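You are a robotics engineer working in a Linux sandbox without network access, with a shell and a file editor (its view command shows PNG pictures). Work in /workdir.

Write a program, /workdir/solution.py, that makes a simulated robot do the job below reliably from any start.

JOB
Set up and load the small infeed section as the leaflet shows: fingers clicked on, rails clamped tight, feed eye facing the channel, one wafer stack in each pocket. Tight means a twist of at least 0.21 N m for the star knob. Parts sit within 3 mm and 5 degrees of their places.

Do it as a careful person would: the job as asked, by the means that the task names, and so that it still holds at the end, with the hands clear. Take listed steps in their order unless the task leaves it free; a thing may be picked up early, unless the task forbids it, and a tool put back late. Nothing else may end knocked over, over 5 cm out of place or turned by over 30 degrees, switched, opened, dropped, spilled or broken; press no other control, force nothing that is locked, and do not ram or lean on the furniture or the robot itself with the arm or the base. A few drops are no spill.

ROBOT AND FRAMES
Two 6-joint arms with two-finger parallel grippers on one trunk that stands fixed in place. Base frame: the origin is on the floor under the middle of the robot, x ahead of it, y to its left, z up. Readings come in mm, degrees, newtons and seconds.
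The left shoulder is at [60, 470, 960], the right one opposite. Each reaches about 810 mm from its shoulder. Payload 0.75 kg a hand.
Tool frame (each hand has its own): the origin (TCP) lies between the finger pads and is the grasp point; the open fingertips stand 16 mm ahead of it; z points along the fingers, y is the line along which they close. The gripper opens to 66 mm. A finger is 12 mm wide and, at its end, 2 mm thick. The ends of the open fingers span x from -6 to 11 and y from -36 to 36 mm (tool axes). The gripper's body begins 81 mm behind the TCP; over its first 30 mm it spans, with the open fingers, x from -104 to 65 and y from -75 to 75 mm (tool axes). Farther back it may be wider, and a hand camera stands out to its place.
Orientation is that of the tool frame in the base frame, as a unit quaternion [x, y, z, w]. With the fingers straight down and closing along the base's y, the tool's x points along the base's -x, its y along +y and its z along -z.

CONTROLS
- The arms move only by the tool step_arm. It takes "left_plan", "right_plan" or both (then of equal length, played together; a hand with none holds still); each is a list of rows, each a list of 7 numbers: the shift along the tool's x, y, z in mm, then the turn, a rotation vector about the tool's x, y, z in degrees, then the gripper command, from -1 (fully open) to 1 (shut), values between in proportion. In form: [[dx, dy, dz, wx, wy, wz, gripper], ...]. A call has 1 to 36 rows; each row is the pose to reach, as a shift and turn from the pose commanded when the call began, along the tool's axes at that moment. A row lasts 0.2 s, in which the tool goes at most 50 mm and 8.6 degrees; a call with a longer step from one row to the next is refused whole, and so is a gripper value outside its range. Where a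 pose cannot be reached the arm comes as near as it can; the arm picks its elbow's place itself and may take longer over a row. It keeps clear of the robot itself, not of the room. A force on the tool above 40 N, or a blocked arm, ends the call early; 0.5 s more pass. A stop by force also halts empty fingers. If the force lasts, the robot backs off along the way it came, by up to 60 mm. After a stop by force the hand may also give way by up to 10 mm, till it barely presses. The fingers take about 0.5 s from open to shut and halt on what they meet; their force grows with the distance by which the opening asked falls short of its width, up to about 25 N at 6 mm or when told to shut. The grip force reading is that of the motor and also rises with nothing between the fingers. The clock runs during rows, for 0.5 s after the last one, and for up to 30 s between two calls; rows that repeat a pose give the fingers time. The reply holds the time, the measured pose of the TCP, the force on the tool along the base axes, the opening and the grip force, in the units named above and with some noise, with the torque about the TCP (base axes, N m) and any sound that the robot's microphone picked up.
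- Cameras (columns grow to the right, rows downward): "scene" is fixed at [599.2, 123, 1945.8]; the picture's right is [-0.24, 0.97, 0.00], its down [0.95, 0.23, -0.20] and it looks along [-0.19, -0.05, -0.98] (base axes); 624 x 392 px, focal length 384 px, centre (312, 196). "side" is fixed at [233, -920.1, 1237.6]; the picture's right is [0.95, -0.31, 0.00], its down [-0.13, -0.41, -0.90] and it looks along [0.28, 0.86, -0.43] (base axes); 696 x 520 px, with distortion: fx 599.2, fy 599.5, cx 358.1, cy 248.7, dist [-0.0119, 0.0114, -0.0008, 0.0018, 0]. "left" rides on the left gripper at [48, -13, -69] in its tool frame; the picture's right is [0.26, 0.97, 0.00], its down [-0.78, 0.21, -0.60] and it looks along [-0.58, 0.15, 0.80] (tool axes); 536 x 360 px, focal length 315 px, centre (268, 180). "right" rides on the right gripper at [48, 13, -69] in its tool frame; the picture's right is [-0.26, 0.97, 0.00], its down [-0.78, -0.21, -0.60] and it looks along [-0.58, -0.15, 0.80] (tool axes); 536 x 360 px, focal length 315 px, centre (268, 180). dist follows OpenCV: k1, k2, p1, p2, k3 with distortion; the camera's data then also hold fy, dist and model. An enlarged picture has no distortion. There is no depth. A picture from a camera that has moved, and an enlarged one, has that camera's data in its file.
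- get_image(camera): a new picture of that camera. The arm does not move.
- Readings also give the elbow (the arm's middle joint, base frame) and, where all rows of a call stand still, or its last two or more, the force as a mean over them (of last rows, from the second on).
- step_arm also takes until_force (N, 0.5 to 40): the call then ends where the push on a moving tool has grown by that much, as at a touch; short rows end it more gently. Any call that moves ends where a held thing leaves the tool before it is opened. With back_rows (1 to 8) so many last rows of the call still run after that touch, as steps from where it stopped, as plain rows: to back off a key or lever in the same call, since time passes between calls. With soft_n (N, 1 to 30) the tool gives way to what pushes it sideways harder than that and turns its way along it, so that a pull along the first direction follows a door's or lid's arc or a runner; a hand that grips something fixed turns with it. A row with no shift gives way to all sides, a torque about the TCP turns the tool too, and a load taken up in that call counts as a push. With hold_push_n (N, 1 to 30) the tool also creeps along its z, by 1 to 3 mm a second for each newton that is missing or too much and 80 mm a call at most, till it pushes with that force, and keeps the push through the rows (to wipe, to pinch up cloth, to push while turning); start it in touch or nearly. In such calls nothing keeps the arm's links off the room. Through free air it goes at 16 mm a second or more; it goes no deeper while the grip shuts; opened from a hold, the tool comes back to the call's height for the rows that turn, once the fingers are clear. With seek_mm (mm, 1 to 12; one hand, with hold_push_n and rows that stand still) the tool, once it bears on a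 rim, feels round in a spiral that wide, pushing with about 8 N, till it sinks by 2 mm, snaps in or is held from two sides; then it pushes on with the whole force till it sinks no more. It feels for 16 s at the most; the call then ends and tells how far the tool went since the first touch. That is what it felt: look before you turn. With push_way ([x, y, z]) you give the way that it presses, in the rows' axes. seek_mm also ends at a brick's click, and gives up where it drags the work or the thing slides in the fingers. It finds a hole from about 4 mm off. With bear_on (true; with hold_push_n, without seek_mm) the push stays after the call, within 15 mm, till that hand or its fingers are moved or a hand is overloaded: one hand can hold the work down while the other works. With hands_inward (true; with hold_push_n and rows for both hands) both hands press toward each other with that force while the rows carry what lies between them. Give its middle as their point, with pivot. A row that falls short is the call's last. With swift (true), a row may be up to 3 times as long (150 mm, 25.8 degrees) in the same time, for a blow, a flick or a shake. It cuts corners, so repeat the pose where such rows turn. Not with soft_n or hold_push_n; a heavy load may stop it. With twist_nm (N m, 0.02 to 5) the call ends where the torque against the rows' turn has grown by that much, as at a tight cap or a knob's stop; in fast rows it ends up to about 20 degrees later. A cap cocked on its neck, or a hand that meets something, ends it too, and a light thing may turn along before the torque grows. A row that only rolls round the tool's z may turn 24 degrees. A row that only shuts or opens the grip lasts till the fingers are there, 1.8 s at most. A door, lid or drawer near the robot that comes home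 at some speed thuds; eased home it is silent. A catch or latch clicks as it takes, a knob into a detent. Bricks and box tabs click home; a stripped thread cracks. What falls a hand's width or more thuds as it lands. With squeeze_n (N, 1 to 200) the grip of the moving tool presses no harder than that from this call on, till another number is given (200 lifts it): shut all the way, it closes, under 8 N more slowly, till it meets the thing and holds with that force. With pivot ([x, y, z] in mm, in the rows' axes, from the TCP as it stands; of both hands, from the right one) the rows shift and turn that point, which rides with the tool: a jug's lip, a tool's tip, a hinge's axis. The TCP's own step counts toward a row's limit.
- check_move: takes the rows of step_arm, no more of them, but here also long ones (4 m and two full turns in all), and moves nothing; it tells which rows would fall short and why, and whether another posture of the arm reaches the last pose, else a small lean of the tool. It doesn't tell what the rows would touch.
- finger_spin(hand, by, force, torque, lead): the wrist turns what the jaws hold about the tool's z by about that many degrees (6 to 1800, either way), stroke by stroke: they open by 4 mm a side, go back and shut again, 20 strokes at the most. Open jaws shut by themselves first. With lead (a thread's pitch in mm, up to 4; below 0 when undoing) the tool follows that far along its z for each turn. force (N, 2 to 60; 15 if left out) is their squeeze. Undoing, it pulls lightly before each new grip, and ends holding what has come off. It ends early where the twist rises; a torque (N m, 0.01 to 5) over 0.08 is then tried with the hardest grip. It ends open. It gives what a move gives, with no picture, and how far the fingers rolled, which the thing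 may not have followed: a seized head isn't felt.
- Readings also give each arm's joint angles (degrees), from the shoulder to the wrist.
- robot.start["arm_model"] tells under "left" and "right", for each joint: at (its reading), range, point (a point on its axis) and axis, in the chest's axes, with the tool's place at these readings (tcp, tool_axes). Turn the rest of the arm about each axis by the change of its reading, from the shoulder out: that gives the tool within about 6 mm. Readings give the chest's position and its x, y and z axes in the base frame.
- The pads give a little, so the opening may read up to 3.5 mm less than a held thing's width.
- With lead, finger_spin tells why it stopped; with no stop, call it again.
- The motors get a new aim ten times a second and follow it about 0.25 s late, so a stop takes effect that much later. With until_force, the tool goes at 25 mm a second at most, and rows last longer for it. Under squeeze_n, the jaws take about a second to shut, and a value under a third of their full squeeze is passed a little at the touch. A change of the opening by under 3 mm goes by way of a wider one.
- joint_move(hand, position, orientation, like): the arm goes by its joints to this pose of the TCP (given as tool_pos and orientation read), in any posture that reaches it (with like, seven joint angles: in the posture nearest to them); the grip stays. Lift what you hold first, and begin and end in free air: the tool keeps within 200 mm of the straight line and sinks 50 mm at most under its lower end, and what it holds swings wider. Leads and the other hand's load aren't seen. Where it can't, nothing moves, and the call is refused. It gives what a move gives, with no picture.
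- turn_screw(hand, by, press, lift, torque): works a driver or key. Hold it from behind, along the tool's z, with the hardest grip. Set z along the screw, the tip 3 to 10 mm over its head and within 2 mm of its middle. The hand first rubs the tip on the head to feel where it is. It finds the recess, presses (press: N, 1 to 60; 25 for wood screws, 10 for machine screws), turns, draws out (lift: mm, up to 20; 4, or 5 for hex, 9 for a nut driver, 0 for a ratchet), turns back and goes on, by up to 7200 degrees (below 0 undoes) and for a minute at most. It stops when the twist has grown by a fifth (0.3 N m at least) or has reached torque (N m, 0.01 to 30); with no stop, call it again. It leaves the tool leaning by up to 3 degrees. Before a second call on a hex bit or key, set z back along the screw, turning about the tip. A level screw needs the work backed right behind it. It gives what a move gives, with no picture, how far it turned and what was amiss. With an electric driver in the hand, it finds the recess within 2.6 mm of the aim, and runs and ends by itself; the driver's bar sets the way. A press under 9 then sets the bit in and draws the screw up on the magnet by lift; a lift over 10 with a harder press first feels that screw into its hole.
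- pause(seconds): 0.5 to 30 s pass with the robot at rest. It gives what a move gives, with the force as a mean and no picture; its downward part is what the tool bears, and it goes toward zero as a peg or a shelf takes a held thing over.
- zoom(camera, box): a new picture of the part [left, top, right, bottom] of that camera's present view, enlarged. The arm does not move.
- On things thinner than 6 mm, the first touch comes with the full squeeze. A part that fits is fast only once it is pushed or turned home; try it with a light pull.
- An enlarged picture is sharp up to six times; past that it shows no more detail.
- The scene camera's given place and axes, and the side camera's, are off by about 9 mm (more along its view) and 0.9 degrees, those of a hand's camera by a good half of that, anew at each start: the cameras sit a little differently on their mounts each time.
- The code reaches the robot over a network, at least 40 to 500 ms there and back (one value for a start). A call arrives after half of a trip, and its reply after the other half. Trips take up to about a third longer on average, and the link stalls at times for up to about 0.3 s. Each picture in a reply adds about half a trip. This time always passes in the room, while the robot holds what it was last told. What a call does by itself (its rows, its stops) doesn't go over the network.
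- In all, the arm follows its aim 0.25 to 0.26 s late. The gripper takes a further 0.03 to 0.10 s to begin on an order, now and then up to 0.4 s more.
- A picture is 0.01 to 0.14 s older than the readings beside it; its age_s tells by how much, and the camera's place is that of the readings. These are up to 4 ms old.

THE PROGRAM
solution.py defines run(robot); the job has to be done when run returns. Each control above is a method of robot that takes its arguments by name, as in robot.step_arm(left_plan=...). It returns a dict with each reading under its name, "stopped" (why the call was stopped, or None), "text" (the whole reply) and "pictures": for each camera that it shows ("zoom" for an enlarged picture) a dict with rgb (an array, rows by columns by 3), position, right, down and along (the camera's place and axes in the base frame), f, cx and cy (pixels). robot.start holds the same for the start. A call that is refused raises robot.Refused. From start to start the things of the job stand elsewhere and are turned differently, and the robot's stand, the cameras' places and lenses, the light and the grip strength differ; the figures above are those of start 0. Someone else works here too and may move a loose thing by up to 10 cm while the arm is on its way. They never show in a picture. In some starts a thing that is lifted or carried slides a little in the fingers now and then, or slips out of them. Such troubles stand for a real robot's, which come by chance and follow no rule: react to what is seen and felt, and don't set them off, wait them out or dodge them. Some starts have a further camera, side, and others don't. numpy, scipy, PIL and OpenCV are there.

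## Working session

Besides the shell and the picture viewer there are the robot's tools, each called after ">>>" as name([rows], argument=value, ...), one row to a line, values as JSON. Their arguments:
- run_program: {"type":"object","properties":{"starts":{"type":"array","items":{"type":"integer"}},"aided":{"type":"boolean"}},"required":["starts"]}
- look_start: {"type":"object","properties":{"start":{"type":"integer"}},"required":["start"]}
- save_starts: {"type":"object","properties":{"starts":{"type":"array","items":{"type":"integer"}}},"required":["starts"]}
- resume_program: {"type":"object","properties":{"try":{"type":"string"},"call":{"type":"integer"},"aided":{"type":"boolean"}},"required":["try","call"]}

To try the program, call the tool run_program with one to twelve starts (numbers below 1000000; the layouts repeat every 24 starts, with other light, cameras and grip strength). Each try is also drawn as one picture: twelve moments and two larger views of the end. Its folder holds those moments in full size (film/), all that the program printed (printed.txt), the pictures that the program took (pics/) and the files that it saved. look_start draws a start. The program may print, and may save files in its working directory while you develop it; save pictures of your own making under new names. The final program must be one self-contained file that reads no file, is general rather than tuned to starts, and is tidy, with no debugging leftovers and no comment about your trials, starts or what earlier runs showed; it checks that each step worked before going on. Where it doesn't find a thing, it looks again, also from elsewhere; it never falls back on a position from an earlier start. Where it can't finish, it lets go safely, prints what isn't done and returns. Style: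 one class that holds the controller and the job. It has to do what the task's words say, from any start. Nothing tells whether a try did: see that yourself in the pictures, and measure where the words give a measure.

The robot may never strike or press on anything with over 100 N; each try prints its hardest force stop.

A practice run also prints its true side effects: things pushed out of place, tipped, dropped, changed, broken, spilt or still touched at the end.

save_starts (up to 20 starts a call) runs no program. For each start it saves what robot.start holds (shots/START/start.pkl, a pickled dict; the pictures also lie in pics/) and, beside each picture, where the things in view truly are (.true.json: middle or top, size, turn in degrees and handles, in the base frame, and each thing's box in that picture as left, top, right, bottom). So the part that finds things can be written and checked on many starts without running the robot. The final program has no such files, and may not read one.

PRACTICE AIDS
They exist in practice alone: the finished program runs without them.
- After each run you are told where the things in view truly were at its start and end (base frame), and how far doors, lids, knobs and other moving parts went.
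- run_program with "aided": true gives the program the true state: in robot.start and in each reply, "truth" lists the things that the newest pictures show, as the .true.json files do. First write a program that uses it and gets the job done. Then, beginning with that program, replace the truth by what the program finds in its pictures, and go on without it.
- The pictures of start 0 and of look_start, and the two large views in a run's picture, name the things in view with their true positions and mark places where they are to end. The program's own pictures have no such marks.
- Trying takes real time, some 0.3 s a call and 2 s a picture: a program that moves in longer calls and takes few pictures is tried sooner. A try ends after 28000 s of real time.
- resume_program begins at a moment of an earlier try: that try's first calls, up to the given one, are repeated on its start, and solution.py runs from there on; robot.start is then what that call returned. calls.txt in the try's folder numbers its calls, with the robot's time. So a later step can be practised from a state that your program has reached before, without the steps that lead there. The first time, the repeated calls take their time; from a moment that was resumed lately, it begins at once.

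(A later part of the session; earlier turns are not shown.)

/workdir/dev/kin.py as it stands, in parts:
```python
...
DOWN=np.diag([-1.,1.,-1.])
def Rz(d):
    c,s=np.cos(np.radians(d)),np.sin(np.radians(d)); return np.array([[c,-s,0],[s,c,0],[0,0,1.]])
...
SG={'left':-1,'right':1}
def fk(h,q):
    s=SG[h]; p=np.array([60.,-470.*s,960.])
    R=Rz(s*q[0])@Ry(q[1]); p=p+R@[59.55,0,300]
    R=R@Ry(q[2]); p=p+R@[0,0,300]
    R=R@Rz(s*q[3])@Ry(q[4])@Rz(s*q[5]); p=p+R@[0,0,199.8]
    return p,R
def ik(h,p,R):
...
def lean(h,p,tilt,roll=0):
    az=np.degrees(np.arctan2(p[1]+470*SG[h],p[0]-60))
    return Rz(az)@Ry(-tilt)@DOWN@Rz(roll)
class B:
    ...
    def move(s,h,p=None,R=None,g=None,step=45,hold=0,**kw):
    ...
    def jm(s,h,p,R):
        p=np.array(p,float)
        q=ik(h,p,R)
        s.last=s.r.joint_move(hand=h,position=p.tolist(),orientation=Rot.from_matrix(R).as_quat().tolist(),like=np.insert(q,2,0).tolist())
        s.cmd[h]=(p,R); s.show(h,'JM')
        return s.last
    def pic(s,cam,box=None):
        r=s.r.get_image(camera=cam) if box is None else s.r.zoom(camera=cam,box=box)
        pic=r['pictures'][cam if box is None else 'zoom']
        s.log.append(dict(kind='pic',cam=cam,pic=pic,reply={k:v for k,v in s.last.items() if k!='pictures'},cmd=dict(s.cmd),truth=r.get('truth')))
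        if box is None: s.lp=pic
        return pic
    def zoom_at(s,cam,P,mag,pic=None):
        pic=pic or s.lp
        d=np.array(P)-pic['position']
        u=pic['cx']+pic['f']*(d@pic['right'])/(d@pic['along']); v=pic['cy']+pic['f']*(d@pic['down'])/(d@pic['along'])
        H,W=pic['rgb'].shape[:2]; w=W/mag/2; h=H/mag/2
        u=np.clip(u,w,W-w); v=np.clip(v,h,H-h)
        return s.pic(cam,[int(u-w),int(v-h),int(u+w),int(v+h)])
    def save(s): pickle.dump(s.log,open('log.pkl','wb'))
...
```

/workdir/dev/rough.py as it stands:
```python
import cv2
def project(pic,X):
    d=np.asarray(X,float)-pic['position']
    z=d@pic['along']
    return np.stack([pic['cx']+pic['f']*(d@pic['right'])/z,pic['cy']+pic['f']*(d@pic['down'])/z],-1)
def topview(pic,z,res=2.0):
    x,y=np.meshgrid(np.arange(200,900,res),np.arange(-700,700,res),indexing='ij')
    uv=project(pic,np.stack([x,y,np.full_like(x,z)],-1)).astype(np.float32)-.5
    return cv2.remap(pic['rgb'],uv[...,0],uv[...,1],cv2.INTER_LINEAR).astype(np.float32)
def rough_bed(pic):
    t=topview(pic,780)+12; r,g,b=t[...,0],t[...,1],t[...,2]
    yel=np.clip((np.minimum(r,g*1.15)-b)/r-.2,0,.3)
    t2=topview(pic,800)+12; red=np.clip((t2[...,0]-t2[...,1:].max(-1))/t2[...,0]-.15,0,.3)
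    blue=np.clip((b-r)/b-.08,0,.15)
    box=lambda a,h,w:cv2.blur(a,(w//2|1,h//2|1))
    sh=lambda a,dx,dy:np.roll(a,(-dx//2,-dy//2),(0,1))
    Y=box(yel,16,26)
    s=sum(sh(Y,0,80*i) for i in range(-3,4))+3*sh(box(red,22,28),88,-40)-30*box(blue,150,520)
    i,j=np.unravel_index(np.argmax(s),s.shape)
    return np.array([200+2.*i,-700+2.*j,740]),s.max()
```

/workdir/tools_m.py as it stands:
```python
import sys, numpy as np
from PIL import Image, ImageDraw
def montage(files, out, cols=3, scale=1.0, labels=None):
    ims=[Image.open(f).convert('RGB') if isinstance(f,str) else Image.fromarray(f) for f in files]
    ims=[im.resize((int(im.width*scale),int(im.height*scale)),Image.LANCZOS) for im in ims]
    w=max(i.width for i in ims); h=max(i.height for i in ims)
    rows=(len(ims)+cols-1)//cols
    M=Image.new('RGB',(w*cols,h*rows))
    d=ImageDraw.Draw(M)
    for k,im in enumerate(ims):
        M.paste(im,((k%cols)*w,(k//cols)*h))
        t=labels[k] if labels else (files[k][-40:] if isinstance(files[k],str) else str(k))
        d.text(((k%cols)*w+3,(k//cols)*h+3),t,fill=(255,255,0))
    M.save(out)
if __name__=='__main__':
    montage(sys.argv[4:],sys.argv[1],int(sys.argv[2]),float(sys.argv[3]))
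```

```bash
cd /workdir; cat dev/kin.py dev/rough.py > solution.py; cat >> solution.py <<'EOF'
def campose(h,p,R):
    s=SG[h]
    return dict(position=p+R@[48,13*s,-69],right=R@[-.26*s,.965,0],down=R@[-.775,-.21*s,-.6],along=R@[-.58,-.155*s,.8],f=315,cx=268,cy=180)
def run(robot):
    b=B(robot); b.quiet=True
    park={h:fk(h,[-80,-15,110,0,85,0]) for h in SG}
    for h in SG:
        b.jm(h,*fk(h,[0,-15,100,0,90,0])); b.jm(h,*park[h])
    scene=b.pic('scene')
    c,_=rough_bed(scene)
    for y in (-420,-140,140,420):
        for x in (-120,120):
            b.zoom_at('scene',c+[x,y,20],3,scene)
    rng=np.random.default_rng(int(c[0]))
    for h in SG:
        s=SG[h]; n=0
        b.jm(h,*fk(h,[0,-15,100,0,90,0]))
        while n<26:
            p=c+[rng.uniform(-260,20),-s*rng.uniform(20,420),rng.uniform(135,300)]
            R=Rz(rng.uniform(-50,50))@lean(h,p,rng.uniform(-25,45),rng.uniform(-150,150))
            q=ik(h,p,R)
            if q is None or q[2]<25 or abs(q[3])>80 or abs(q[5])>165 or not 20<q[4]<120: continue
            if (p+R@[-130,0,-100])[2]<880: continue
            cam=campose(h,p,R)
            X=c+np.array([[-46,-s*156,70],[46,-s*156,70],[-74,-s*260,45],[74,-s*260,45],[0,-s*240,40],[0,-s*80,40]])
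            uv=project(cam,X)
            ok=((X-cam['position'])@cam['along']>50)&(uv[:,0]>20)&(uv[:,0]<516)&(uv[:,1]>20)&((uv[:,1]<130)|((abs(uv[:,0]-268)<80)&(uv[:,1]<340)))
            if ok.sum()<5: continue
            try: b.jm(h,p,R)
            except robot.Refused as e: print(e); continue
            b.pic(h); n+=1
        b.jm(h,*fk(h,[0,-15,100,0,90,0]))
        b.jm(h,[520,-s*560,880],DOWN)
        for g in (-1,-.4,0,.5,.72,1):
            b.move(h,g=g,hold=2); b.pic(h)
        b.move(h,g=-1)
        b.jm(h,*fk(h,[0,-15,100,0,90,0])); b.jm(h,*park[h])
    b.save()
EOF
```

```text
(no output)
```

>>> run_program(starts=[0,6,12,15], aided=true)

```text
start 0: the program ran to its end; ended at 181 s after 153 calls; force stops 0; side effects: none; picture: runs/007_start0/film.png
truly, at the start (base frame, mm): short guide rail middle [377.0, -34.0, 749.0], turned -94.0 degrees; short guide rail middle [459.0, 10.0, 749.0], turned -90.0 degrees; small wafer stack middle [578.0, -315.0, 764.0], turned -43.0 degrees; small wafer stack middle [478.0, -369.0, 764.0], turned 111.0 degrees; small wafer stack middle [448.0, -478.0, 764.0], turned -47.0 degrees; small wafer stack middle [405.0, -347.0, 764.0], turned -89.0 degrees; small wafer stack middle [774.0, -312.0, 764.0], turned -152.0 degrees; small wafer stack middle [673.0, -373.0, 764.0], turned -14.0 degrees; pusher finger middle [655.0, 353.0, 764.0], turned -80.0 degrees; pusher finger middle [517.0, 495.0, 764.0], turned 12.0 degrees; pusher finger middle [747.0, 413.0, 764.0], turned 25.0 degrees; pusher finger middle [694.0, 295.0, 764.0], turned 61.0 degrees; pusher finger middle [378.0, 474.0, 764.0], turned -145.0 degrees; pusher finger middle [387.0, 337.0, 764.0], turned 129.0 degrees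; pusher finger middle [520.0, 16.0, 764.0], turned 68.0 degrees; star knob middle [373.0, 389.0, 753.0], turned 138.0 degrees
truly, at the end (base frame, mm): short guide rail middle [377.0, -34.0, 749.0], turned -94.0 degrees; short guide rail middle [459.0, 10.0, 749.0], turned -90.0 degrees; small wafer stack middle [578.0, -315.0, 764.0], turned -43.0 degrees; small wafer stack middle [478.0, -369.0, 764.0], turned 111.0 degrees; small wafer stack middle [448.0, -478.0, 764.0], turned -47.0 degrees; small wafer stack middle [405.0, -347.0, 764.0], turned -89.0 degrees; small wafer stack middle [774.0, -312.0, 764.0], turned -152.0 degrees; small wafer stack middle [673.0, -373.0, 764.0], turned -14.0 degrees; pusher finger middle [655.0, 353.0, 764.0], turned -80.0 degrees; pusher finger middle [517.0, 495.0, 764.0], turned 12.0 degrees; pusher finger middle [747.0, 413.0, 764.0], turned 25.0 degrees; pusher finger middle [694.0, 295.0, 764.0], turned 61.0 degrees; pusher finger middle [378.0, 474.0, 764.0], turned -145.0 degrees; pusher finger middle [387.0, 337.0, 764.0], turned 129.0 degrees; pusher finger middle [520.0, 16.0, 764.0], turned 68.0 degrees; star knob middle [373.0, 389.0, 753.0], turned 138.0 degrees

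start 6: the program ran to its end; ended at 180 s after 153 calls; force stops 0; side effects: none; picture: runs/007_start6/film.png
truly, at the start (base frame, mm): short guide rail middle [271.0, -31.0, 749.0], turned -92.0 degrees; short guide rail middle [371.0, -101.0, 749.0], turned -90.0 degrees; small wafer stack middle [319.0, -418.0, 764.0], turned -24.0 degrees; small wafer stack middle [291.0, -550.0, 764.0], turned -59.0 degrees; small wafer stack middle [720.0, -446.0, 764.0], turned 161.0 degrees; small wafer stack middle [378.0, -538.0, 764.0], turned 98.0 degrees; small wafer stack middle [480.0, -536.0, 764.0], turned 73.0 degrees; small wafer stack middle [477.0, -426.0, 764.0], turned -174.0 degrees; pusher finger middle [267.0, 434.0, 764.0], turned 110.0 degrees; pusher finger middle [482.0, 262.0, 764.0], turned 62.0 degrees; pusher finger middle [416.0, 357.0, 764.0], turned -121.0 degrees; pusher finger middle [371.0, 268.0, 764.0], turned -161.0 degrees; pusher finger middle [553.0, 429.0, 764.0], turned -110.0 degrees; pusher finger middle [507.0, 464.0, 764.0], turned 118.0 degrees; pusher finger middle [352.0, 377.0, 764.0], turned -162.0 degrees; star knob middle [644.0, 153.0, 753.0], turned -56.0 degrees
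truly, at the end (base frame, mm): short guide rail middle [271.0, -31.0, 749.0], turned -92.0 degrees; short guide rail middle [371.0, -101.0, 749.0], turned -90.0 degrees; small wafer stack middle [319.0, -418.0, 764.0], turned -24.0 degrees; small wafer stack middle [291.0, -550.0, 764.0], turned -59.0 degrees; small wafer stack middle [720.0, -446.0, 764.0], turned 161.0 degrees; small wafer stack middle [378.0, -538.0, 764.0], turned 98.0 degrees; small wafer stack middle [480.0, -536.0, 764.0], turned 73.0 degrees; small wafer stack middle [477.0, -426.0, 764.0], turned -174.0 degrees; pusher finger middle [267.0, 434.0, 764.0], turned 110.0 degrees; pusher finger middle [482.0, 262.0, 764.0], turned 62.0 degrees; pusher finger middle [416.0, 357.0, 764.0], turned -121.0 degrees; pusher finger middle [371.0, 268.0, 764.0], turned -161.0 degrees; pusher finger middle [553.0, 429.0, 764.0], turned -110.0 degrees; pusher finger middle [507.0, 464.0, 764.0], turned 118.0 degrees; pusher finger middle [352.0, 377.0, 764.0], turned -162.0 degrees; star knob middle [644.0, 153.0, 753.0], turned -56.0 degrees

start 12: the program ran to its end; ended at 159 s after 153 calls; force stops 0; side effects: none; picture: runs/007_start12/film.png
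truly, at the start (base frame, mm): short guide rail middle [342.0, -137.0, 749.0], turned -88.0 degrees; short guide rail middle [409.0, -124.0, 749.0], turned -90.0 degrees; small wafer stack middle [560.0, -597.0, 764.0], turned 160.0 degrees; small wafer stack middle [335.0, -531.0, 764.0], turned 162.0 degrees; small wafer stack middle [470.0, -464.0, 764.0], turned -99.0 degrees; small wafer stack middle [439.0, -543.0, 764.0], turned -70.0 degrees; small wafer stack middle [669.0, -449.0, 764.0], turned -112.0 degrees; small wafer stack middle [723.0, -558.0, 764.0], turned 117.0 degrees; pusher finger middle [468.0, 37.0, 764.0], turned 60.0 degrees; pusher finger middle [291.0, 198.0, 764.0], turned -67.0 degrees; pusher finger middle [515.0, 208.0, 764.0], turned 85.0 degrees; pusher finger middle [640.0, 314.0, 764.0], turned 52.0 degrees; pusher finger middle [464.0, 273.0, 764.0], turned -172.0 degrees; pusher finger middle [447.0, 376.0, 764.0], turned 164.0 degrees; pusher finger middle [429.0, 338.0, 764.0], turned 171.0 degrees; star knob middle [590.0, 206.0, 753.0], turned -56.0 degrees
truly, at the end (base frame, mm): short guide rail middle [342.0, -137.0, 749.0], turned -88.0 degrees; short guide rail middle [409.0, -124.0, 749.0], turned -90.0 degrees; small wafer stack middle [560.0, -597.0, 764.0], turned 160.0 degrees; small wafer stack middle [335.0, -531.0, 764.0], turned 162.0 degrees; small wafer stack middle [470.0, -464.0, 764.0], turned -99.0 degrees; small wafer stack middle [439.0, -543.0, 764.0], turned -70.0 degrees; small wafer stack middle [669.0, -449.0, 764.0], turned -112.0 degrees; small wafer stack middle [723.0, -558.0, 764.0], turned 117.0 degrees; pusher finger middle [468.0, 37.0, 764.0], turned 60.0 degrees; pusher finger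 middle [291.0, 198.0, 764.0], turned -67.0 degrees; pusher finger middle [515.0, 208.0, 764.0], turned 85.0 degrees; pusher finger middle [640.0, 314.0, 764.0], turned 52.0 degrees; pusher finger middle [464.0, 273.0, 764.0], turned -172.0 degrees; pusher finger middle [447.0, 376.0, 764.0], turned 164.0 degrees; pusher finger middle [429.0, 338.0, 764.0], turned 171.0 degrees; star knob middle [590.0, 206.0, 753.0], turned -56.0 degrees

start 15: the program ran to its end; ended at 162 s after 153 calls; force stops 0; side effects: none; picture: runs/007_start15/film.png
truly, at the start (base frame, mm): short guide rail middle [282.0, -28.0, 749.0], turned -86.0 degrees; short guide rail middle [373.0, -71.0, 749.0], turned -91.0 degrees; small wafer stack middle [400.0, -420.0, 764.0], turned 167.0 degrees; small wafer stack middle [626.0, -391.0, 764.0], turned -18.0 degrees; small wafer stack middle [318.0, -373.0, 764.0], turned -125.0 degrees; small wafer stack middle [650.0, -307.0, 764.0], turned 57.0 degrees; small wafer stack middle [484.0, -339.0, 764.0], turned -38.0 degrees; small wafer stack middle [296.0, -499.0, 764.0], turned 92.0 degrees; pusher finger middle [316.0, 388.0, 764.0], turned -145.0 degrees; pusher finger middle [483.0, 362.0, 764.0], turned 168.0 degrees; pusher finger middle [529.0, 372.0, 764.0], turned -170.0 degrees; pusher finger middle [316.0, 304.0, 764.0], turned 3.0 degrees; pusher finger middle [714.0, 490.0, 764.0], turned 115.0 degrees; pusher finger middle [524.0, 328.0, 764.0], turned -104.0 degrees; pusher finger middle [649.0, 80.0, 764.0], turned -67.0 degrees; star knob middle [572.0, 445.0, 753.0], turned -178.0 degrees
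truly, at the end (base frame, mm): short guide rail middle [282.0, -28.0, 749.0], turned -86.0 degrees; short guide rail middle [373.0, -71.0, 749.0], turned -91.0 degrees; small wafer stack middle [400.0, -420.0, 764.0], turned 167.0 degrees; small wafer stack middle [626.0, -391.0, 764.0], turned -18.0 degrees; small wafer stack middle [318.0, -373.0, 764.0], turned -125.0 degrees; small wafer stack middle [650.0, -307.0, 764.0], turned 57.0 degrees; small wafer stack middle [484.0, -339.0, 764.0], turned -38.0 degrees; small wafer stack middle [296.0, -499.0, 764.0], turned 92.0 degrees; pusher finger middle [316.0, 388.0, 764.0], turned -145.0 degrees; pusher finger middle [483.0, 362.0, 764.0], turned 168.0 degrees; pusher finger middle [529.0, 372.0, 764.0], turned -170.0 degrees; pusher finger middle [316.0, 304.0, 764.0], turned 3.0 degrees; pusher finger middle [714.0, 490.0, 764.0], turned 115.0 degrees; pusher finger middle [524.0, 328.0, 764.0], turned -104.0 degrees; pusher finger middle [649.0, 80.0, 764.0], turned -67.0 degrees; star knob middle [572.0, 445.0, 753.0], turned -178.0 degrees
```

```bash
cd /workdir; ls runs; R=$(ls -d runs/* | tail -1); python3 - <<EOF
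import pickle
from tools_m import montage
L=[e['pic'] for e in pickle.load(open('$R/log.pkl','rb')) if e['kind']=='pic']
montage([L[i]['rgb'] for i in list(range(9,23))+list(range(35,41))],'tmp/m1.png',5,0.7)
EOF
```

```text
002_start0
003_start0
004_start0
005_start0
006_start0
007_start0
007_start12
007_start15
007_start6
```

View /workdir/tmp/m1.png

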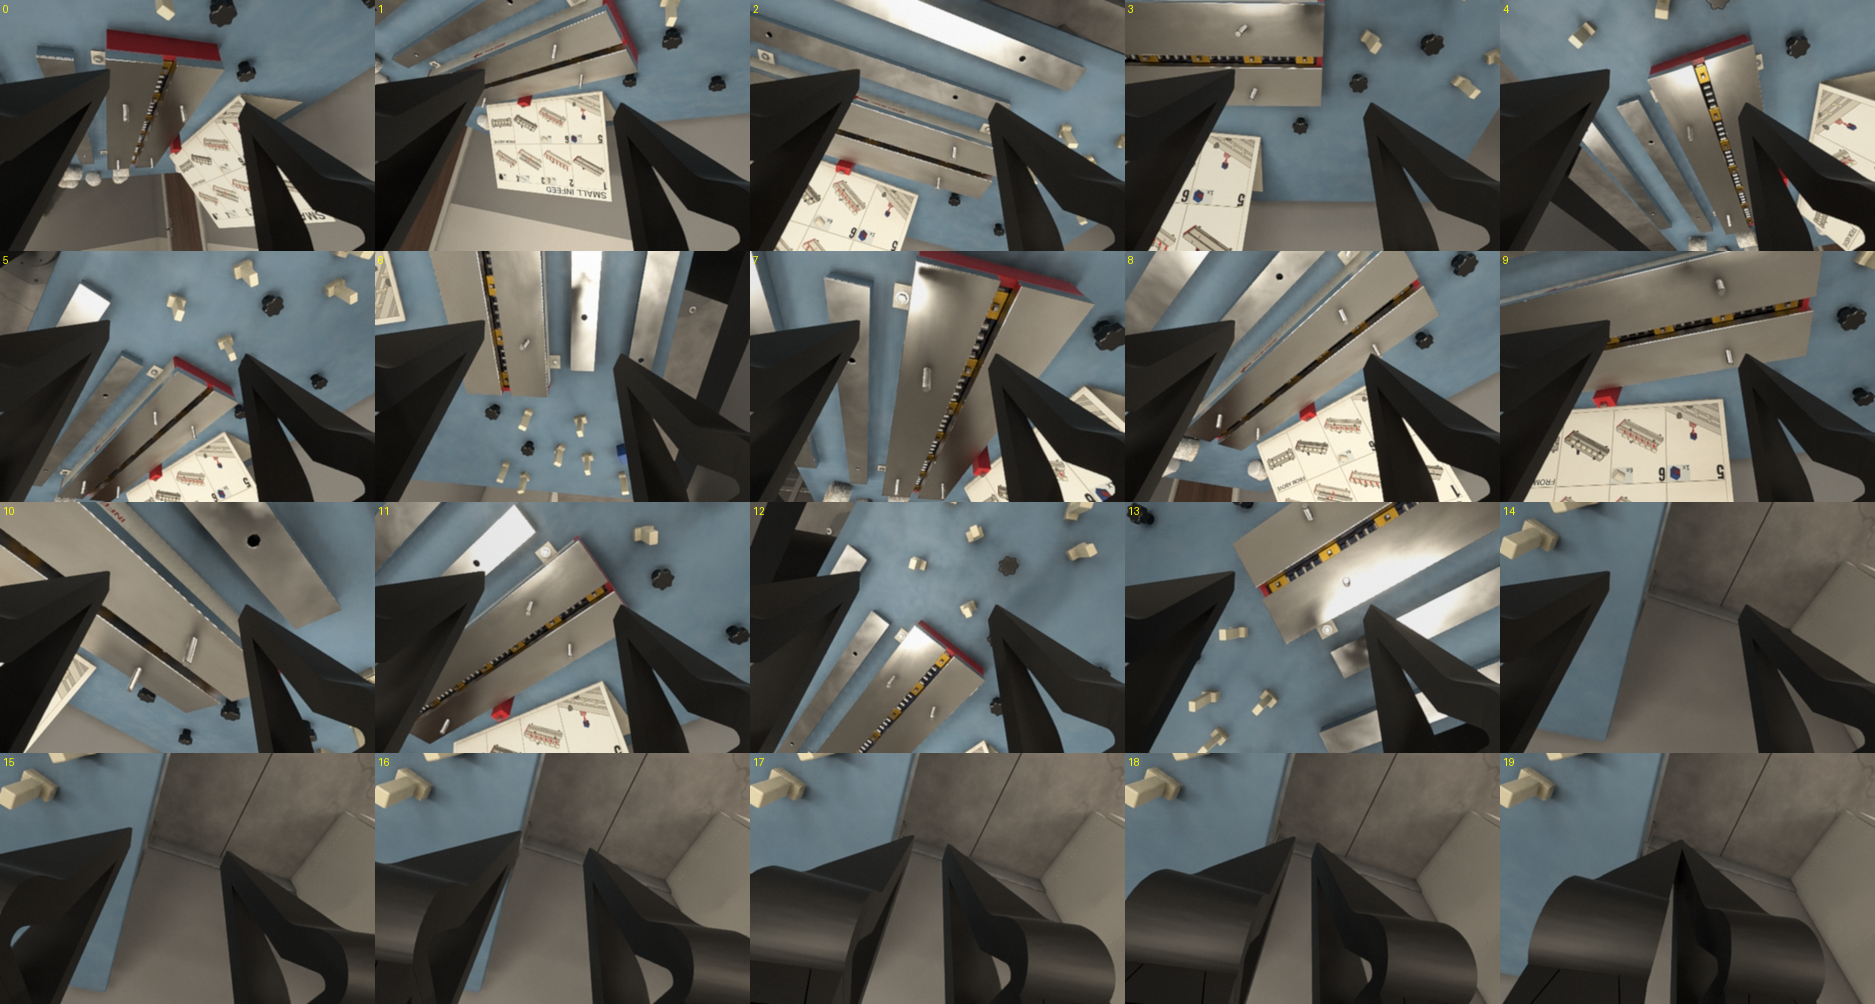

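```bash
cd /workdir; mkdir -p src; cat > src/a_geometry.py <<'EOF'
"""Sets up and loads the small infeed section with two soft arms and their hand cameras.

Lengths are in mm and angles in degrees. A pose is a 4 x 4 matrix; a small change of a pose is a
6-vector (shift, rotation vector) in that pose's own axes.
"""
import itertools
from types import SimpleNamespace

import cv2
import numpy as np
from scipy.spatial import ConvexHull
from scipy.spatial.transform import Rotation

RAD = np.pi / 180
UP = np.array([0.0, 0.0, 1.0])


# ---------------------------------------------------------------------------- poses

def unit(v):
    return v / np.maximum(np.linalg.norm(v, axis=-1, keepdims=True), 1e-9)


def wrap(angle, period=360.0):
    return (angle + period / 2) % period - period / 2


def shift(x=0.0, y=0.0, z=0.0):
    pose = np.eye(4)
    pose[:3, 3] = x, y, z
    return pose


def turn(axis, angle):
    i, j = {"x": (1, 2), "y": (2, 0), "z": (0, 1)}[axis]
    pose = np.eye(4)
    pose[i, i] = pose[j, j] = np.cos(angle * RAD)
    pose[j, i] = np.sin(angle * RAD)
    pose[i, j] = -pose[j, i]
    return pose


def pose_of(position, axes):
    pose = shift(*position)
    pose[:3, :3] = axes[:3, :3]
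    return pose


def inverse(pose):
    return pose_of(-pose[:3, :3].T @ pose[:3, 3], pose.T)


def apply(pose, points):
    return np.asarray(points, float) @ pose[:3, :3].T + pose[:3, 3]


def nudge(change):
    """The pose that a 6-vector stands for."""
    change = np.asarray(change, float)
    return pose_of(change[:3], cv2.Rodrigues(change[3:] * RAD)[0])


def between(start, end):
    """The 6-vector that leads from one pose to another."""
    step = inverse(start) @ end
    return np.r_[step[:3, 3], Rotation.from_matrix(step[:3, :3]).as_rotvec() / RAD]


def adjoint(pose):
    """Maps a small change in the axes of `pose` to the same change in its parent's axes."""
    matrix = np.zeros((6, 6))
    matrix[:3, :3] = matrix[3:, 3:] = pose[:3, :3]
    matrix[:3, 3:] = np.cross(pose[:3, 3], pose[:3, :3].T).T * RAD
    return matrix


def spread(mm, degrees, about=None):
    """Covariance of a pose; `about` is the frame, seen from that pose, in which it is given."""
    cov = np.diag(np.r_[np.broadcast_to(mm, 3), np.broadcast_to(degrees, 3)] ** 2.0)
    return cov if about is None else adjoint(about) @ cov @ adjoint(about).T


def heading(vector):
    return np.arctan2(vector[1], vector[0]) / RAD


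def angle_between(a, b):
    return np.arccos(np.clip(unit(a) @ unit(b), -1, 1)) / RAD


# ---------------------------------------------------------------------------- shapes

def box(x, y, z):
    """Corners of a box; each side is a (low, high) pair or a half length."""
    spans = [(-side, side) if np.isscalar(side) else side for side in (x, y, z)]
    return np.array(list(itertools.product(*spans)), float)


def ring(radius, z, centre=(0, 0), count=24):
    angles = np.arange(count) * 2 * np.pi / count
    return np.c_[centre[0] + radius * np.cos(angles), centre[1] + radius * np.sin(angles), np.full(count, z)]


def drum(radius, low, high, centre=(0, 0), count=24):
    return np.r_[ring(radius, low, centre, count), ring(radius, high, centre, count)]


def solid(corners, bevel=0.0, creases=True, drawn=True):
    """A convex body. An edge is a row: both ends, both faces' normals, bevel, 1 if it shows as a crease."""
    hull = ConvexHull(corners)
    edges = []
    for face, others in enumerate(hull.neighbors if drawn else []):
        for corner, other in enumerate(others):
            normals = hull.equations[[face, other], :3]
            fold = angle_between(*normals)
            if other > face and fold > 1:
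                ends = corners[np.delete(hull.simplices[face], corner)]
                edges.append(np.r_[ends.ravel(), normals.ravel(), bevel, creases and fold > 40])
    return SimpleNamespace(edges=np.reshape(edges, (-1, 14)), corners=[corners],
                           planes=[np.unique(hull.equations.round(5), axis=0)])


def outline(points, normal, closed=True):
    """A line that shows on a face with this normal."""
    pairs = zip(points, np.roll(points, -1, 0) if closed else points[1:])
    return SimpleNamespace(edges=np.array([np.r_[a, b, normal, normal, 0, 1] for a, b in pairs]), corners=[], planes=[])


def rectangle(x, y, z):
    return box(x, y, (z, z))[[0, 2, 6, 4]]


def joined(*shapes):
    return SimpleNamespace(edges=np.concatenate([s.edges for s in shapes]),
                           corners=[c for s in shapes for c in s.corners],
                           planes=[p for s in shapes for p in s.planes])


def placed(shape, pose):
    edges, axes = shape.edges.copy(), pose[:3, :3]
    edges[:, :12] = (edges[:, :12].reshape(-1, 3) @ axes.T).reshape(-1, 12)
    edges[:, :6] += np.tile(pose[:3, 3], 2)
    return SimpleNamespace(edges=edges, corners=[apply(pose, c) for c in shape.corners],
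                           planes=[p @ inverse(pose) for p in shape.planes])


EOF
cat > src/c_vision.py <<'EOF'
# ---------------------------------------------------------------------------- fitting shapes to pictures

def view_of(picture):
    """A picture made ready for fitting; `read` is the camera's pose as reported."""
    rgb = np.asarray(picture["rgb"], np.float32)
    tone = cv2.GaussianBlur(np.log(rgb + 25), (0, 0), 1.0)
    du, dv = (cv2.Sobel(tone, -1, a, b, scale=1 / 8) for a, b in ((1, 0), (0, 1)))
    grain = float(np.quantile(np.sqrt((du ** 2 + dv ** 2).sum(-1))[::4, ::4], 0.4))
    axes = np.c_[picture["right"], picture["down"], picture["along"]]
    return SimpleNamespace(rgb=rgb, slope=np.dstack([du, dv]), faint=max(2.5 * grain, 0.008), f=picture["f"],
                           centre=np.array([picture["cx"], picture["cy"]]) - 0.5, size=np.array(rgb.shape[1::-1]),
                           read=pose_of(picture["position"], Rotation.from_matrix(axes).as_matrix()),
                           covered=np.zeros(rgb.shape[:2], np.uint8), maps={})


def pixels(view, points):
    """Pixels of points given in the camera's axes."""
    return view.centre + view.f * points[..., :2] / np.maximum(points[..., 2:], 1.0)


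def lookup(image, uv, outside=0):
    """The image's values at the pixels nearest to uv."""
    u, v = np.rint(np.clip(uv[..., 0], -1, 1e4)).astype(int), np.rint(np.clip(uv[..., 1], -1, 1e4)).astype(int)
    inside = (u >= 0) & (v >= 0) & (u < image.shape[1]) & (v < image.shape[0])
    return np.where(inside, image[v * inside, u * inside], outside)


def hidden(points, eye, bodies):
    """Which points lie behind one of the convex bodies, seen from the eye."""
    result = np.zeros(len(points), bool)
    for planes in bodies:
        start = planes[:, :3] @ eye + planes[:, 3] + 0.15
        rate = (points - eye) @ planes[:, :3].T
        crossing = -start / np.where(abs(rate) < 1e-9, 1e-9, rate)
        enters = np.where(rate <= -1e-9, crossing, 0).max(1)
        leaves = np.where(rate > -1e-9, crossing, 1).min(1)
        result |= enters < np.minimum(leaves, 1)
    return result


def edge_points(view, shape, pose, screens=(), most=400):
    """Points on the shape's edges that should show, with their directions, in the shape's axes."""
    eye = inverse(pose)[:3, 3]
    e = shape.edges
    first, second = (((eye - e[:, :3]) * e[:, k:k + 3]).sum(1) > 0 for k in (6, 9))
    shows = (first != second) | (first & (e[:, 13] > 0))
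    e, rim = e[shows], (first != second)[shows]
    length = np.linalg.norm(e[:, 3:6] - e[:, :3], axis=1)
    pieces = np.ceil(length / max(0.2, length.sum() / 8000)).astype(int)
    index = np.repeat(np.arange(len(e)), pieces)
    along = (np.arange(len(index)) - np.repeat(np.cumsum(pieces) - pieces, pieces) + 0.5) / pieces[index]
    step = (e[index, 3:6] - e[index, :3])
    points = e[index, :3] + step * along[:, None]
    seen = apply(pose, points)
    uv = pixels(view, seen)
    extent = np.linalg.norm(pixels(view, apply(pose, points + step / pieces[index, None])) - uv, axis=1)
    extent *= (seen[:, 2] > 15) & (uv > 3).all(1) & (uv < view.size - 4).all(1) & (lookup(view.covered, uv) == 0)
    extent *= np.minimum(1, 60 / length[index]) ** 0.6
    marks = np.cumsum(extent) // max(2.5, extent.sum() / most)
    chosen = np.flatnonzero(np.diff(marks, prepend=0))
    chosen = chosen[~hidden(points[chosen], eye, [*shape.planes, *(p @ pose for p in screens)])]
    points, index, way = points[chosen], index[chosen], unit(step[chosen])
    corner = e[index, 6:9] + e[index, 9:12]
    outward = unit(np.cross(way, points - eye))
    outward *= np.sign((outward * corner).sum(1))[:, None]
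    outward = np.where(rim[index, None], outward, unit(corner))
    return points + e[index, 12:13] * (outward - corner), way, rim[index]


def edge_lines(view, pose, points, way):
    """Pixels and picture normals of edge points, and how each moves along its normal as the pose changes."""
    seen = apply(pose, points)
    uv = pixels(view, seen)
    normal = unit(pixels(view, apply(pose, points + 0.1 * way)) - uv)[:, ::-1] * [1, -1]
    pull = np.c_[normal * view.f, -(normal * (uv - view.centre)).sum(1)] / seen[:, 2:] @ pose[:3, :3]
    return uv, normal, np.c_[pull, np.cross(points, pull) * RAD]


def nearest_edges(view, uv, normal, reach):
    """Distance along each normal to the likeliest edge within reach, and that edge's strength from 0 to 1."""
    steps = np.arange(-int(reach) - 2, int(reach) + 3, dtype=np.float32)
    line = uv[:, None] + steps[:, None] * normal[:, None]
    side = (normal[:, ::-1] * [1, -1])[:, None]
    du = dv = 0
    for offset in (-1.5, 0, 1.5):
        at = (line + offset * side).astype(np.float32)
        du = du + cv2.remap(view.slope[..., :3], at, None, cv2.INTER_LINEAR) / 3
        dv = dv + cv2.remap(view.slope[..., 3:], at, None, cv2.INTER_LINEAR) / 3
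    across = np.linalg.norm(du * normal[:, :1, None] + dv * normal[:, 1:, None], axis=-1)
    askew = np.linalg.norm(du * side[..., :1] + dv * side[..., 1:], axis=-1)
    before, here, after = across[:, :-2], across[:, 1:-1], across[:, 2:]
    peak = (here >= before) & (here > after) & (here > 0.8 * view.faint) & (here > 1.5 * askew[:, 1:-1])
    strength = peak * here / (here + 2 * view.faint) * (lookup(view.covered, line[:, 1:-1], 1) == 0)
    rows, best = np.arange(len(uv)), np.argmax(strength * np.exp(-(steps[1:-1] / reach) ** 2), axis=1)
    bend = (before + after - 2 * here)[rows, best]
    return steps[1:-1][best] + 0.5 * (before - after)[rows, best] / np.minimum(bend, -1e-9), strength[rows, best]


def refine(view, shape, guess, cov, start=None, screens=(), reach=6.0, most=400):
    """Pulls the shape's edges onto those in the picture. Poses are in the camera's axes.

    The result holds the pose, the share of edge points that met an edge, and what the picture alone says
    about changes of that pose (`weight` and `pull`, the two sides of the normal equations).
    """
    pose, prior = guess if start is None else start, np.linalg.inv(cov)
    fit = SimpleNamespace(pose=pose, support=0.0, count=0, weight=np.zeros((6, 6)), pull=np.zeros(6), strain=0.0)
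    for stage, width in enumerate(np.geomspace(max(reach, 2.5), 2.0, 7)):
        if stage % 2 == 0:
            points, way, rim = edge_points(view, shape, pose, screens, most)
        if len(points) < 8:
            return fit
        uv, normal, rates = edge_lines(view, pose, points, way)
        noise = np.hypot(0.5, 0.2 * np.linalg.norm(rates[:, :3], axis=1))
        width = max(width, 2.5 * float(np.median(noise)))
        gap, strength = nearest_edges(view, uv, normal, width)
        gap = np.where(strength > 0, gap, 0)
        drift, change = between(guess, pose), np.zeros(6)
        for _ in range(4):
            miss = gap - rates @ change
            trust = strength / (1 + (miss / np.maximum(noise, width / 4)) ** 2) ** 2 / noise ** 2
            trust *= min(1.0, 40 / len(points))
            weight = rates.T @ (trust[:, None] * rates)
            change = np.linalg.solve(weight + prior, rates.T @ (trust * gap) - prior @ drift)
        pose = pose @ nudge(change)
    miss, drift = gap - rates @ change, between(guess, pose)
    met = (strength > 0) & (abs(miss) < 2 * noise)
    return SimpleNamespace(pose=pose, support=float(met.mean()), count=len(points), weight=weight,
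                           pull=rates.T @ (trust * miss), strain=float(np.sqrt(drift @ prior @ drift)),
                           points=points, way=way, met=met, rim=rim, target=uv + gap[:, None] * normal, normal=normal)


def edge_distances(view):
    """For each of eight directions, every pixel's distance to the nearest edge that faces that way."""
    if "edges" not in view.maps:
        du, dv = view.slope[..., :3], view.slope[..., 3:]
        uu, vv, uv = (du * du).sum(-1), (dv * dv).sum(-1), (du * dv).sum(-1)
        facing, size = 0.5 * np.arctan2(2 * uv, uu - vv), np.sqrt(uu + vv) * 100 / view.faint
        thin = cv2.Canny((size * np.cos(facing)).astype(np.int16), (size * np.sin(facing)).astype(np.int16),
                         130, 220, L2gradient=True) > 0
        view.maps["edges"] = np.stack([
            cv2.distanceTransform((~(thin & (abs(wrap(facing / RAD - 22.5 * k, 180)) < 22))).astype(np.uint8),
                                  cv2.DIST_L2, 3) for k in range(8)])
    return view.maps["edges"]


def search(view, shape, guess, cov, screens=(), tries=4, most=400):
    """Looks for the shape anywhere within the spread `cov` round the guess, and refines the best finds."""
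    points, way, _ = edge_points(view, shape, guess, screens, 220)
    if len(points) < 8:
        return refine(view, shape, guess, cov, screens=screens)
    _, normal, rates = edge_lines(view, guess, points, way)
    blur = float(np.median(np.sqrt(((rates @ cov) * rates).sum(1))))
    if blur < 2.5:
        return refine(view, shape, guess, cov, screens=screens, most=most)
    facing = np.rint(np.arctan2(normal[:, 1], normal[:, 0]) / RAD / 22.5).astype(int) % 8
    distances, root = edge_distances(view), np.linalg.cholesky(cov)
    dice = np.random.default_rng(0)

    def spots(draws):
        changes = draws @ root.T
        axes = guess[:3, :3] @ Rotation.from_rotvec(changes[:, 3:] * RAD).as_matrix()
        seen = points.astype(np.float32) @ axes.transpose(0, 2, 1).astype(np.float32)
        return pixels(view, seen + apply(guess, changes[:, :3])[:, None].astype(np.float32))

    draws = 1.15 * dice.standard_normal((2500, 6))
    finest = max(2.5, 0.6 * view.f / float(np.median(apply(guess, points)[:, 2])))
    for width in np.geomspace(max(0.6 * blur, finest), finest, 5):
        uv = spots(draws)
        u, v = (np.clip(np.rint(uv[..., k]), 0, view.size[k] - 1).astype(int) for k in (0, 1))
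        lost = (abs(uv[..., 0] - u) > 1) | (abs(uv[..., 1] - v) > 1) | (view.covered[v, u] > 0)
        score = np.where(lost, 0.3, np.maximum(0, 1 - distances[facing, v, u] / width)).mean(1)
        order = np.argsort(0.002 * (draws ** 2).sum(1) - score)[:300]
        leaders, free = [], np.ones(len(order), bool)
        while free.any() and len(leaders) < 30:
            leaders.append(order[np.argmax(free)])
            free &= abs(uv[order] - uv[leaders[-1]]).mean((1, 2)) > 0.4 * width
        best = draws[leaders]
        steps = dice.standard_normal((1200, 6)) * dice.uniform(0.1, 0.7, (1200, 1)) * width / blur
        draws = np.r_[best, best[(len(best) * dice.random(1200) ** 2).astype(int)] + steps]
    fits = [refine(view, shape, guess, cov, guess @ nudge(root @ draw), screens, 2.4 * finest, most)
            for draw in best[:tries]]
    return max(fits, key=lambda fit: fit.support - 0.003 * fit.strain ** 2)


EOF
cat > dev/bed0.py <<'EOF'
G0=dict(W=74.5,Lh=260,H=45,slot=9,Hp=32,sx=46.5,sy=156,sh=73.5,pitch=80,ph=31,px=87,py=-39,pH=63,pw=11,pl=14.4,p0=0,Wb=74,Lb=260,cw=8,cl=13,sr=4,ty=200,tw=12,tx=94,th=3,cap=252,pegh=36,pegw=2.5,epw=2.5,epl=5,eph=68)
def bed_shape(g):
    G=SimpleNamespace(**g); S=[]
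    for s in(-1,1):
        S.append(solid(box(sorted((s*G.slot,s*G.W)),G.Lh,(G.Hp,G.H))))
        for t in(-1,1):
            S.append(solid(drum(G.sr,G.H-2,G.sh,(s*G.sx,t*G.sy),16),creases=False))
            S.append(solid(box(sorted((s*70,s*G.tx)),(t*G.ty-G.tw,t*G.ty+G.tw),(0,G.th)),creases=False))
        S.append(solid(box(G.Wb,sorted((s*G.cap,s*G.Lb)),(0,G.Hp))))
    S.append(solid(box(G.Wb,G.cap+2,(0,G.ph-1)),creases=False))
    S.append(solid(box((G.px-G.pw,G.px+G.pw),(G.py-G.pl,G.py+G.pl),(0,G.pH))))
    S.append(solid(box((G.px-G.epw,G.px+G.epw),(G.py-G.epl,G.py+G.epl),(G.pH,G.eph)),creases=False))
    for i in range(-3,4):
        y=i*G.pitch+G.p0
        S.append(outline(rectangle(G.cw,(y-G.cl,y+G.cl),G.ph),UP))
        S.append(solid(box(G.pegw,(y-G.pegw,y+G.pegw),(G.ph,G.pegh)),creases=False))
    return joined(*S)
def draw(view,fits,scale=1,crop=None):
    im=cv2.resize(view.rgb.astype(np.uint8),None,fx=scale,fy=scale,interpolation=cv2.INTER_CUBIC)
    for fit in fits:
        if not fit.count: continue
        uv=(pixels(view,apply(fit.pose,fit.points))+.5)*scale-.5
        for p,m in zip(uv,fit.met): cv2.circle(im,(int(p[0]*16),int(p[1]*16)),16,(0,255,0) if m else (255,0,255),-1,cv2.LINE_AA,4)
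    return im
EOF
cat > dev/t1.py <<'EOF'
import pickle,time,sys
for f in('src/a_geometry.py','src/c_vision.py','dev/bed0.py'): exec(open(f).read())
sys.path[:0]=['.','dev']
from tools_m import montage
import kin
np.set_printoptions(precision=2,suppress=True,linewidth=200)
exec(open('dev/rough.py').read())
BED=bed_shape(G0); out={}
for st in (0,6,12,15):
    L=[e for e in pickle.load(open(f'runs/007_start{st}/log.pkl','rb')) if e['kind']=='pic']
    c,_=rough_bed(L[0]['pic']); ims=[];lab=[];t=time.time()
    for k,e in enumerate(L):
        if not(9<=k<35 or 41<=k<67): continue
        h=e['cam']; v=view_of(e['pic']); r=e['reply']
        tool=pose_of(r[h+'_tool_pos'],Rotation.from_quat(r[h+'_orientation']).as_matrix())
        B=shift(*c)
        fit=search(v,BED,inverse(v.read)@B,spread((10,10,6),2.5,inverse(B)@tool))
        cam=B@inverse(fit.pose); true=cam@inverse(v.read)@tool
        out[st,k]=fit
        if st==0: print(k,h,round(fit.support,2),true[:3,3]-tool[:3,3],between(tool,true)[3:],np.delete(r[h+'_joint angles'],2))
        ims.append(draw(v,[fit])); lab.append(f'{k} {fit.support:.2f}')
    print(time.time()-t,np.sort([out[a].support for a in out if a[0]==st])[[0,1,2,5,10,26]])
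    if st==0: montage(ims[::4][:12],'tmp/m1.png',4,.9,lab[::4])
pickle.dump(out,open('tmp/fits.pkl','wb'))
EOF
python3 dev/t1.py
```

```text
9 left 0.56 [-11.41  -2.19  -0.14] [-2.3   1.26 -1.64] [ 28.7  -9.9 116.2  25.7  43.5  42.8]
10 left 0.51 [-9.62  5.19  1.37] [-1.86  1.77 -1.3 ] [28.7 11.3 95.3 -5.4 57.1 22.7]
11 left 0.64 [-7.85  6.76 -2.94] [ 1.05  2.65 -1.52] [  2.   20.9  78.5  11.6  70.4 -90.8]
12 left 0.55 [-9.74  0.88  4.86] [-2.48  0.59 -2.24] [39.4 19.1 75.5  3.2 77.2 69.8]
13 left 0.57 [-12.4    6.25   2.57] [-2.16  0.4  -1.55] [ 27.1   0.5 102.2  -4.9  66.7  43.4]
14 left 0.53 [-12.68  -0.48   3.66] [-2.32 -0.29 -2.4 ] [41.  26.6 68.6 -0.1 84.3 76.4]
15 left 0.63 [-18.47  -5.7   -4.18] [-1.39  1.39 -0.62] [ 16.8  -8.5 133.9  46.7  30.2  -0.6]
16 left 0.54 [-3.34  6.3  -4.3 ] [-1.62  0.4  -1.46] [ 45.   -9.6 117.7 -19.2  55.5  50.2]
17 left 0.67 [-8.05 10.73 -0.25] [-1.04  1.45 -1.41] [ 30.  -13.5 124.9 -12.6  60.9  -5.7]
18 left 0.45 [-5.16  9.05  4.63] [-1.32  3.4  -2.03] [21.9 21.2 71.6 -0.2 87.9 -4.4]
19 left 0.51 [-7.27  8.3   1.3 ] [-1.99  2.51 -2.21] [20.3 23.6 63.5  4.9 89.6 14.7]
20 left 0.6 [-13.64   4.99  -1.29] [-1.04  1.61 -0.73] [ 30.4 -14.9 131.3   8.9  36.5  28.6]
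21 left 0.6 [-5.74  5.56 -2.33] [-0.27  1.36 -0.48] [ 26.4  -0.2 119.9 -15.   28.  -37.6]
22 left 0.51 [-10.8    6.45   6.11] [-2.63  2.24 -1.74] [24.7 15.1 90.9  0.2 73.4 30.9]
23 left 0.56 [-8.26  8.92 -1.72] [-1.09  1.96 -2.01] [ 32.3  11.8  85.5 -14.2  71.6 -35.3]
24 left 0.46 [-8.26  7.14 -0.76] [-1.13  0.72 -1.03] [ 41.6   8.  116.1 -21.1  46.3  29.7]
25 left 0.6 [-5.8   6.66 -1.34] [ 1.23  3.15 -1.54] [ 11.7  34.   71.5  -2.2  72.3 -91.1]
26 left 0.57 [-3.88  0.97  0.14] [-0.25  0.45 -0.85] [ 41.    6.  135.2 -77.2  24.4 113.9]
27 left 0.58 [-4.37  4.11  0.16] [-0.24  1.47 -0.65] [ 40.    6.5 128.7 -53.7  23.3  78.6]
28 left 0.48 [-9.72  4.7   1.15] [-2.01  0.47 -2.28] [44.4 28.1 60.2  9.1 80.5 73.4]
29 left 0.62 [-4.04  0.56 -1.4 ] [ 2.07  0.3  -0.59] [   8.    -5.1  125.6   22.4   28.1 -123.6]
30 left 0.61 [-3.71  9.09 -0.07] [ 1.11  2.84 -2.12] [ 15.9  22.3  68.6  -0.2  88.9 -71.5]
31 left 0.65 [-2.4   8.47 -0.26] [ 0.59  1.59 -0.74] [ 17.3 -17.  132.9 -18.   42.9 -60.7]
32 left 0.59 [-6.    4.25 -2.96] [ 1.93  2.19 -1.84] [   6.8   23.9   66.5   11.6   80.  -110.3]
33 left 0.53 [-12.7    3.32  -4.09] [-1.02  3.59 -1.18] [  3.9  -5.2 133.9  43.4  45.1 -14.1]
34 left 0.55 [-10.22   5.55  -6.06] [ 1.33  1.55 -0.64] [ -0.1   1.4 127.6  27.4  38.7 -98.9]
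41 right 0.56 [-6.84 -0.76  1.49] [ 0.24 -0.78 -2.87] [  13.8   -3.1  102.3   11.8   59.4 -110.4]
42 right 0.62 [-11.62   7.27  -0.57] [ 1.36  0.1  -3.7 ] [ 11.3   8.4 111.4  14.6  50.7 -69.4]
43 right 0.48 [-9.49  8.33  4.42] [ 0.6  -0.53 -3.27] [ 36.3  -4.7 109.5  12.2  63.2  13.7]
44 right 0.49 [-9.56  9.17  2.66] [ 0.64 -0.89 -3.35] [41.3 19.8 74.   1.3 94.2 20.1]
45 right 0.59 [-9.2   8.96  1.23] [-0.23  1.17 -3.52] [  15.7   32.    59.1   -0.3   87.2 -105.5]
46 right 0.48 [-7.    9.76  3.93] [ 0.02 -0.11 -3.04] [43.3 40.5 41.7  1.3 95.6 69.7]
47 right 0.53 [-12.24  -0.26   1.57] [-0.12  0.33 -3.57] [   1.9   11.5  108.5   34.1   43.1 -159.6]
48 right 0.49 [-7.09 10.15  3.45] [ 0.7  -0.15 -2.95] [33.2 47.8 39.1  3.7 86.1 54.9]
49 right 0.67 [-9.26  4.85  2.56] [ 0.21 -0.03 -3.63] [ 20.6  40.5  55.8   2.4  81.8 -69.5]
50 right 0.58 [-10.48  14.06   4.4 ] [ 0.1  -0.7  -3.36] [ 48.6  35.7  65.9  -7.9  49.4 115.8]
51 right 0.5 [-2.91  4.52  0.46] [-0.39  0.2  -3.47] [ 18.5  36.6  43.8  -1.1  95.9 -11.6]
52 right 0.5 [-10.35  11.69   3.16] [ 0.41 -0.77 -3.36] [44.6 25.3 70.8 -5.9 76.6 49. ]
53 right 0.65 [-16.65  10.35   2.44] [ 0.95 -0.69 -3.91] [ 43.   14.9 109.3 -20.3  37.5  -7.5]
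54 right 0.6 [-10.43   4.34   3.12] [ 0.62  0.59 -3.45] [  6.5   4.6  95.7  12.5  67.  -90.8]
55 right 0.56 [-9.19  8.79  3.68] [ 0.55 -0.01 -3.37] [ 35.1  42.6  39.3  -9.3 115.1 -36.7]
56 right 0.56 [-10.68  11.48   3.16] [-0.37 -0.9  -3.25] [47.8 24.9 71.9 -8.3 77.1 89.5]
57 right 0.56 [-9.45  5.99  0.87] [ 1.3  -0.43 -3.55] [ 18.1  -6.3 105.7  -1.7  80.3 -41.3]
58 right 0.49 [-10.72   6.62   1.85] [ 0.52 -0.96 -3.51] [ 35.3  -3.3 105.8   3.2  65.   -4.8]
59 right 0.41 [-8.56  8.84  4.51] [ 0.08 -0.45 -3.09] [ 43.3  39.1  36.7   0.7 100.8  22.4]
60 right 0.61 [-6.37  6.47  6.03] [ 0.39 -0.16 -3.08] [32.5 23.4 78.4 11.7 56.6 90.9]
61 right 0.59 [-13.49   7.75   4.37] [-0.24 -0.64 -3.91] [ 48.8  16.9 104.6  11.9  31.6  65. ]
62 right 0.48 [-13.86   4.12   2.28] [ 1.    0.16 -3.79] [ 17.3  19.9 105.4  40.4  28.7 -63. ]
63 right 0.56 [-14.82  13.32   0.25] [-0.76 -0.4  -3.92] [ 69.8  23.   88.8 -42.2  53.6 123.9]
64 right 0.56 [-9.15  6.42  4.22] [ 0.14 -0.17 -3.44] [27.8 24.7 80.   7.9 60.8 22.4]
65 right 0.64 [-8.5   4.1   2.88] [-0.22  0.42 -3.37] [  12.1   12.6   88.5   17.4   62.4 -107.8]
66 right 0.65 [-9.57  8.42 -0.52] [ 0.87 -0.79 -3.78] [ 34.2 -11.8 117.7  -5.7  59.  -22.1]
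20.074751138687134 [0.41 0.45 0.46 0.48 0.5  0.56]
20.325150728225708 [0.3  0.4  0.41 0.43 0.48 0.54]
20.54142951965332 [0.36 0.41 0.41 0.44 0.46 0.55]
20.717034101486206 [0.35 0.44 0.45 0.48 0.52 0.61]
```

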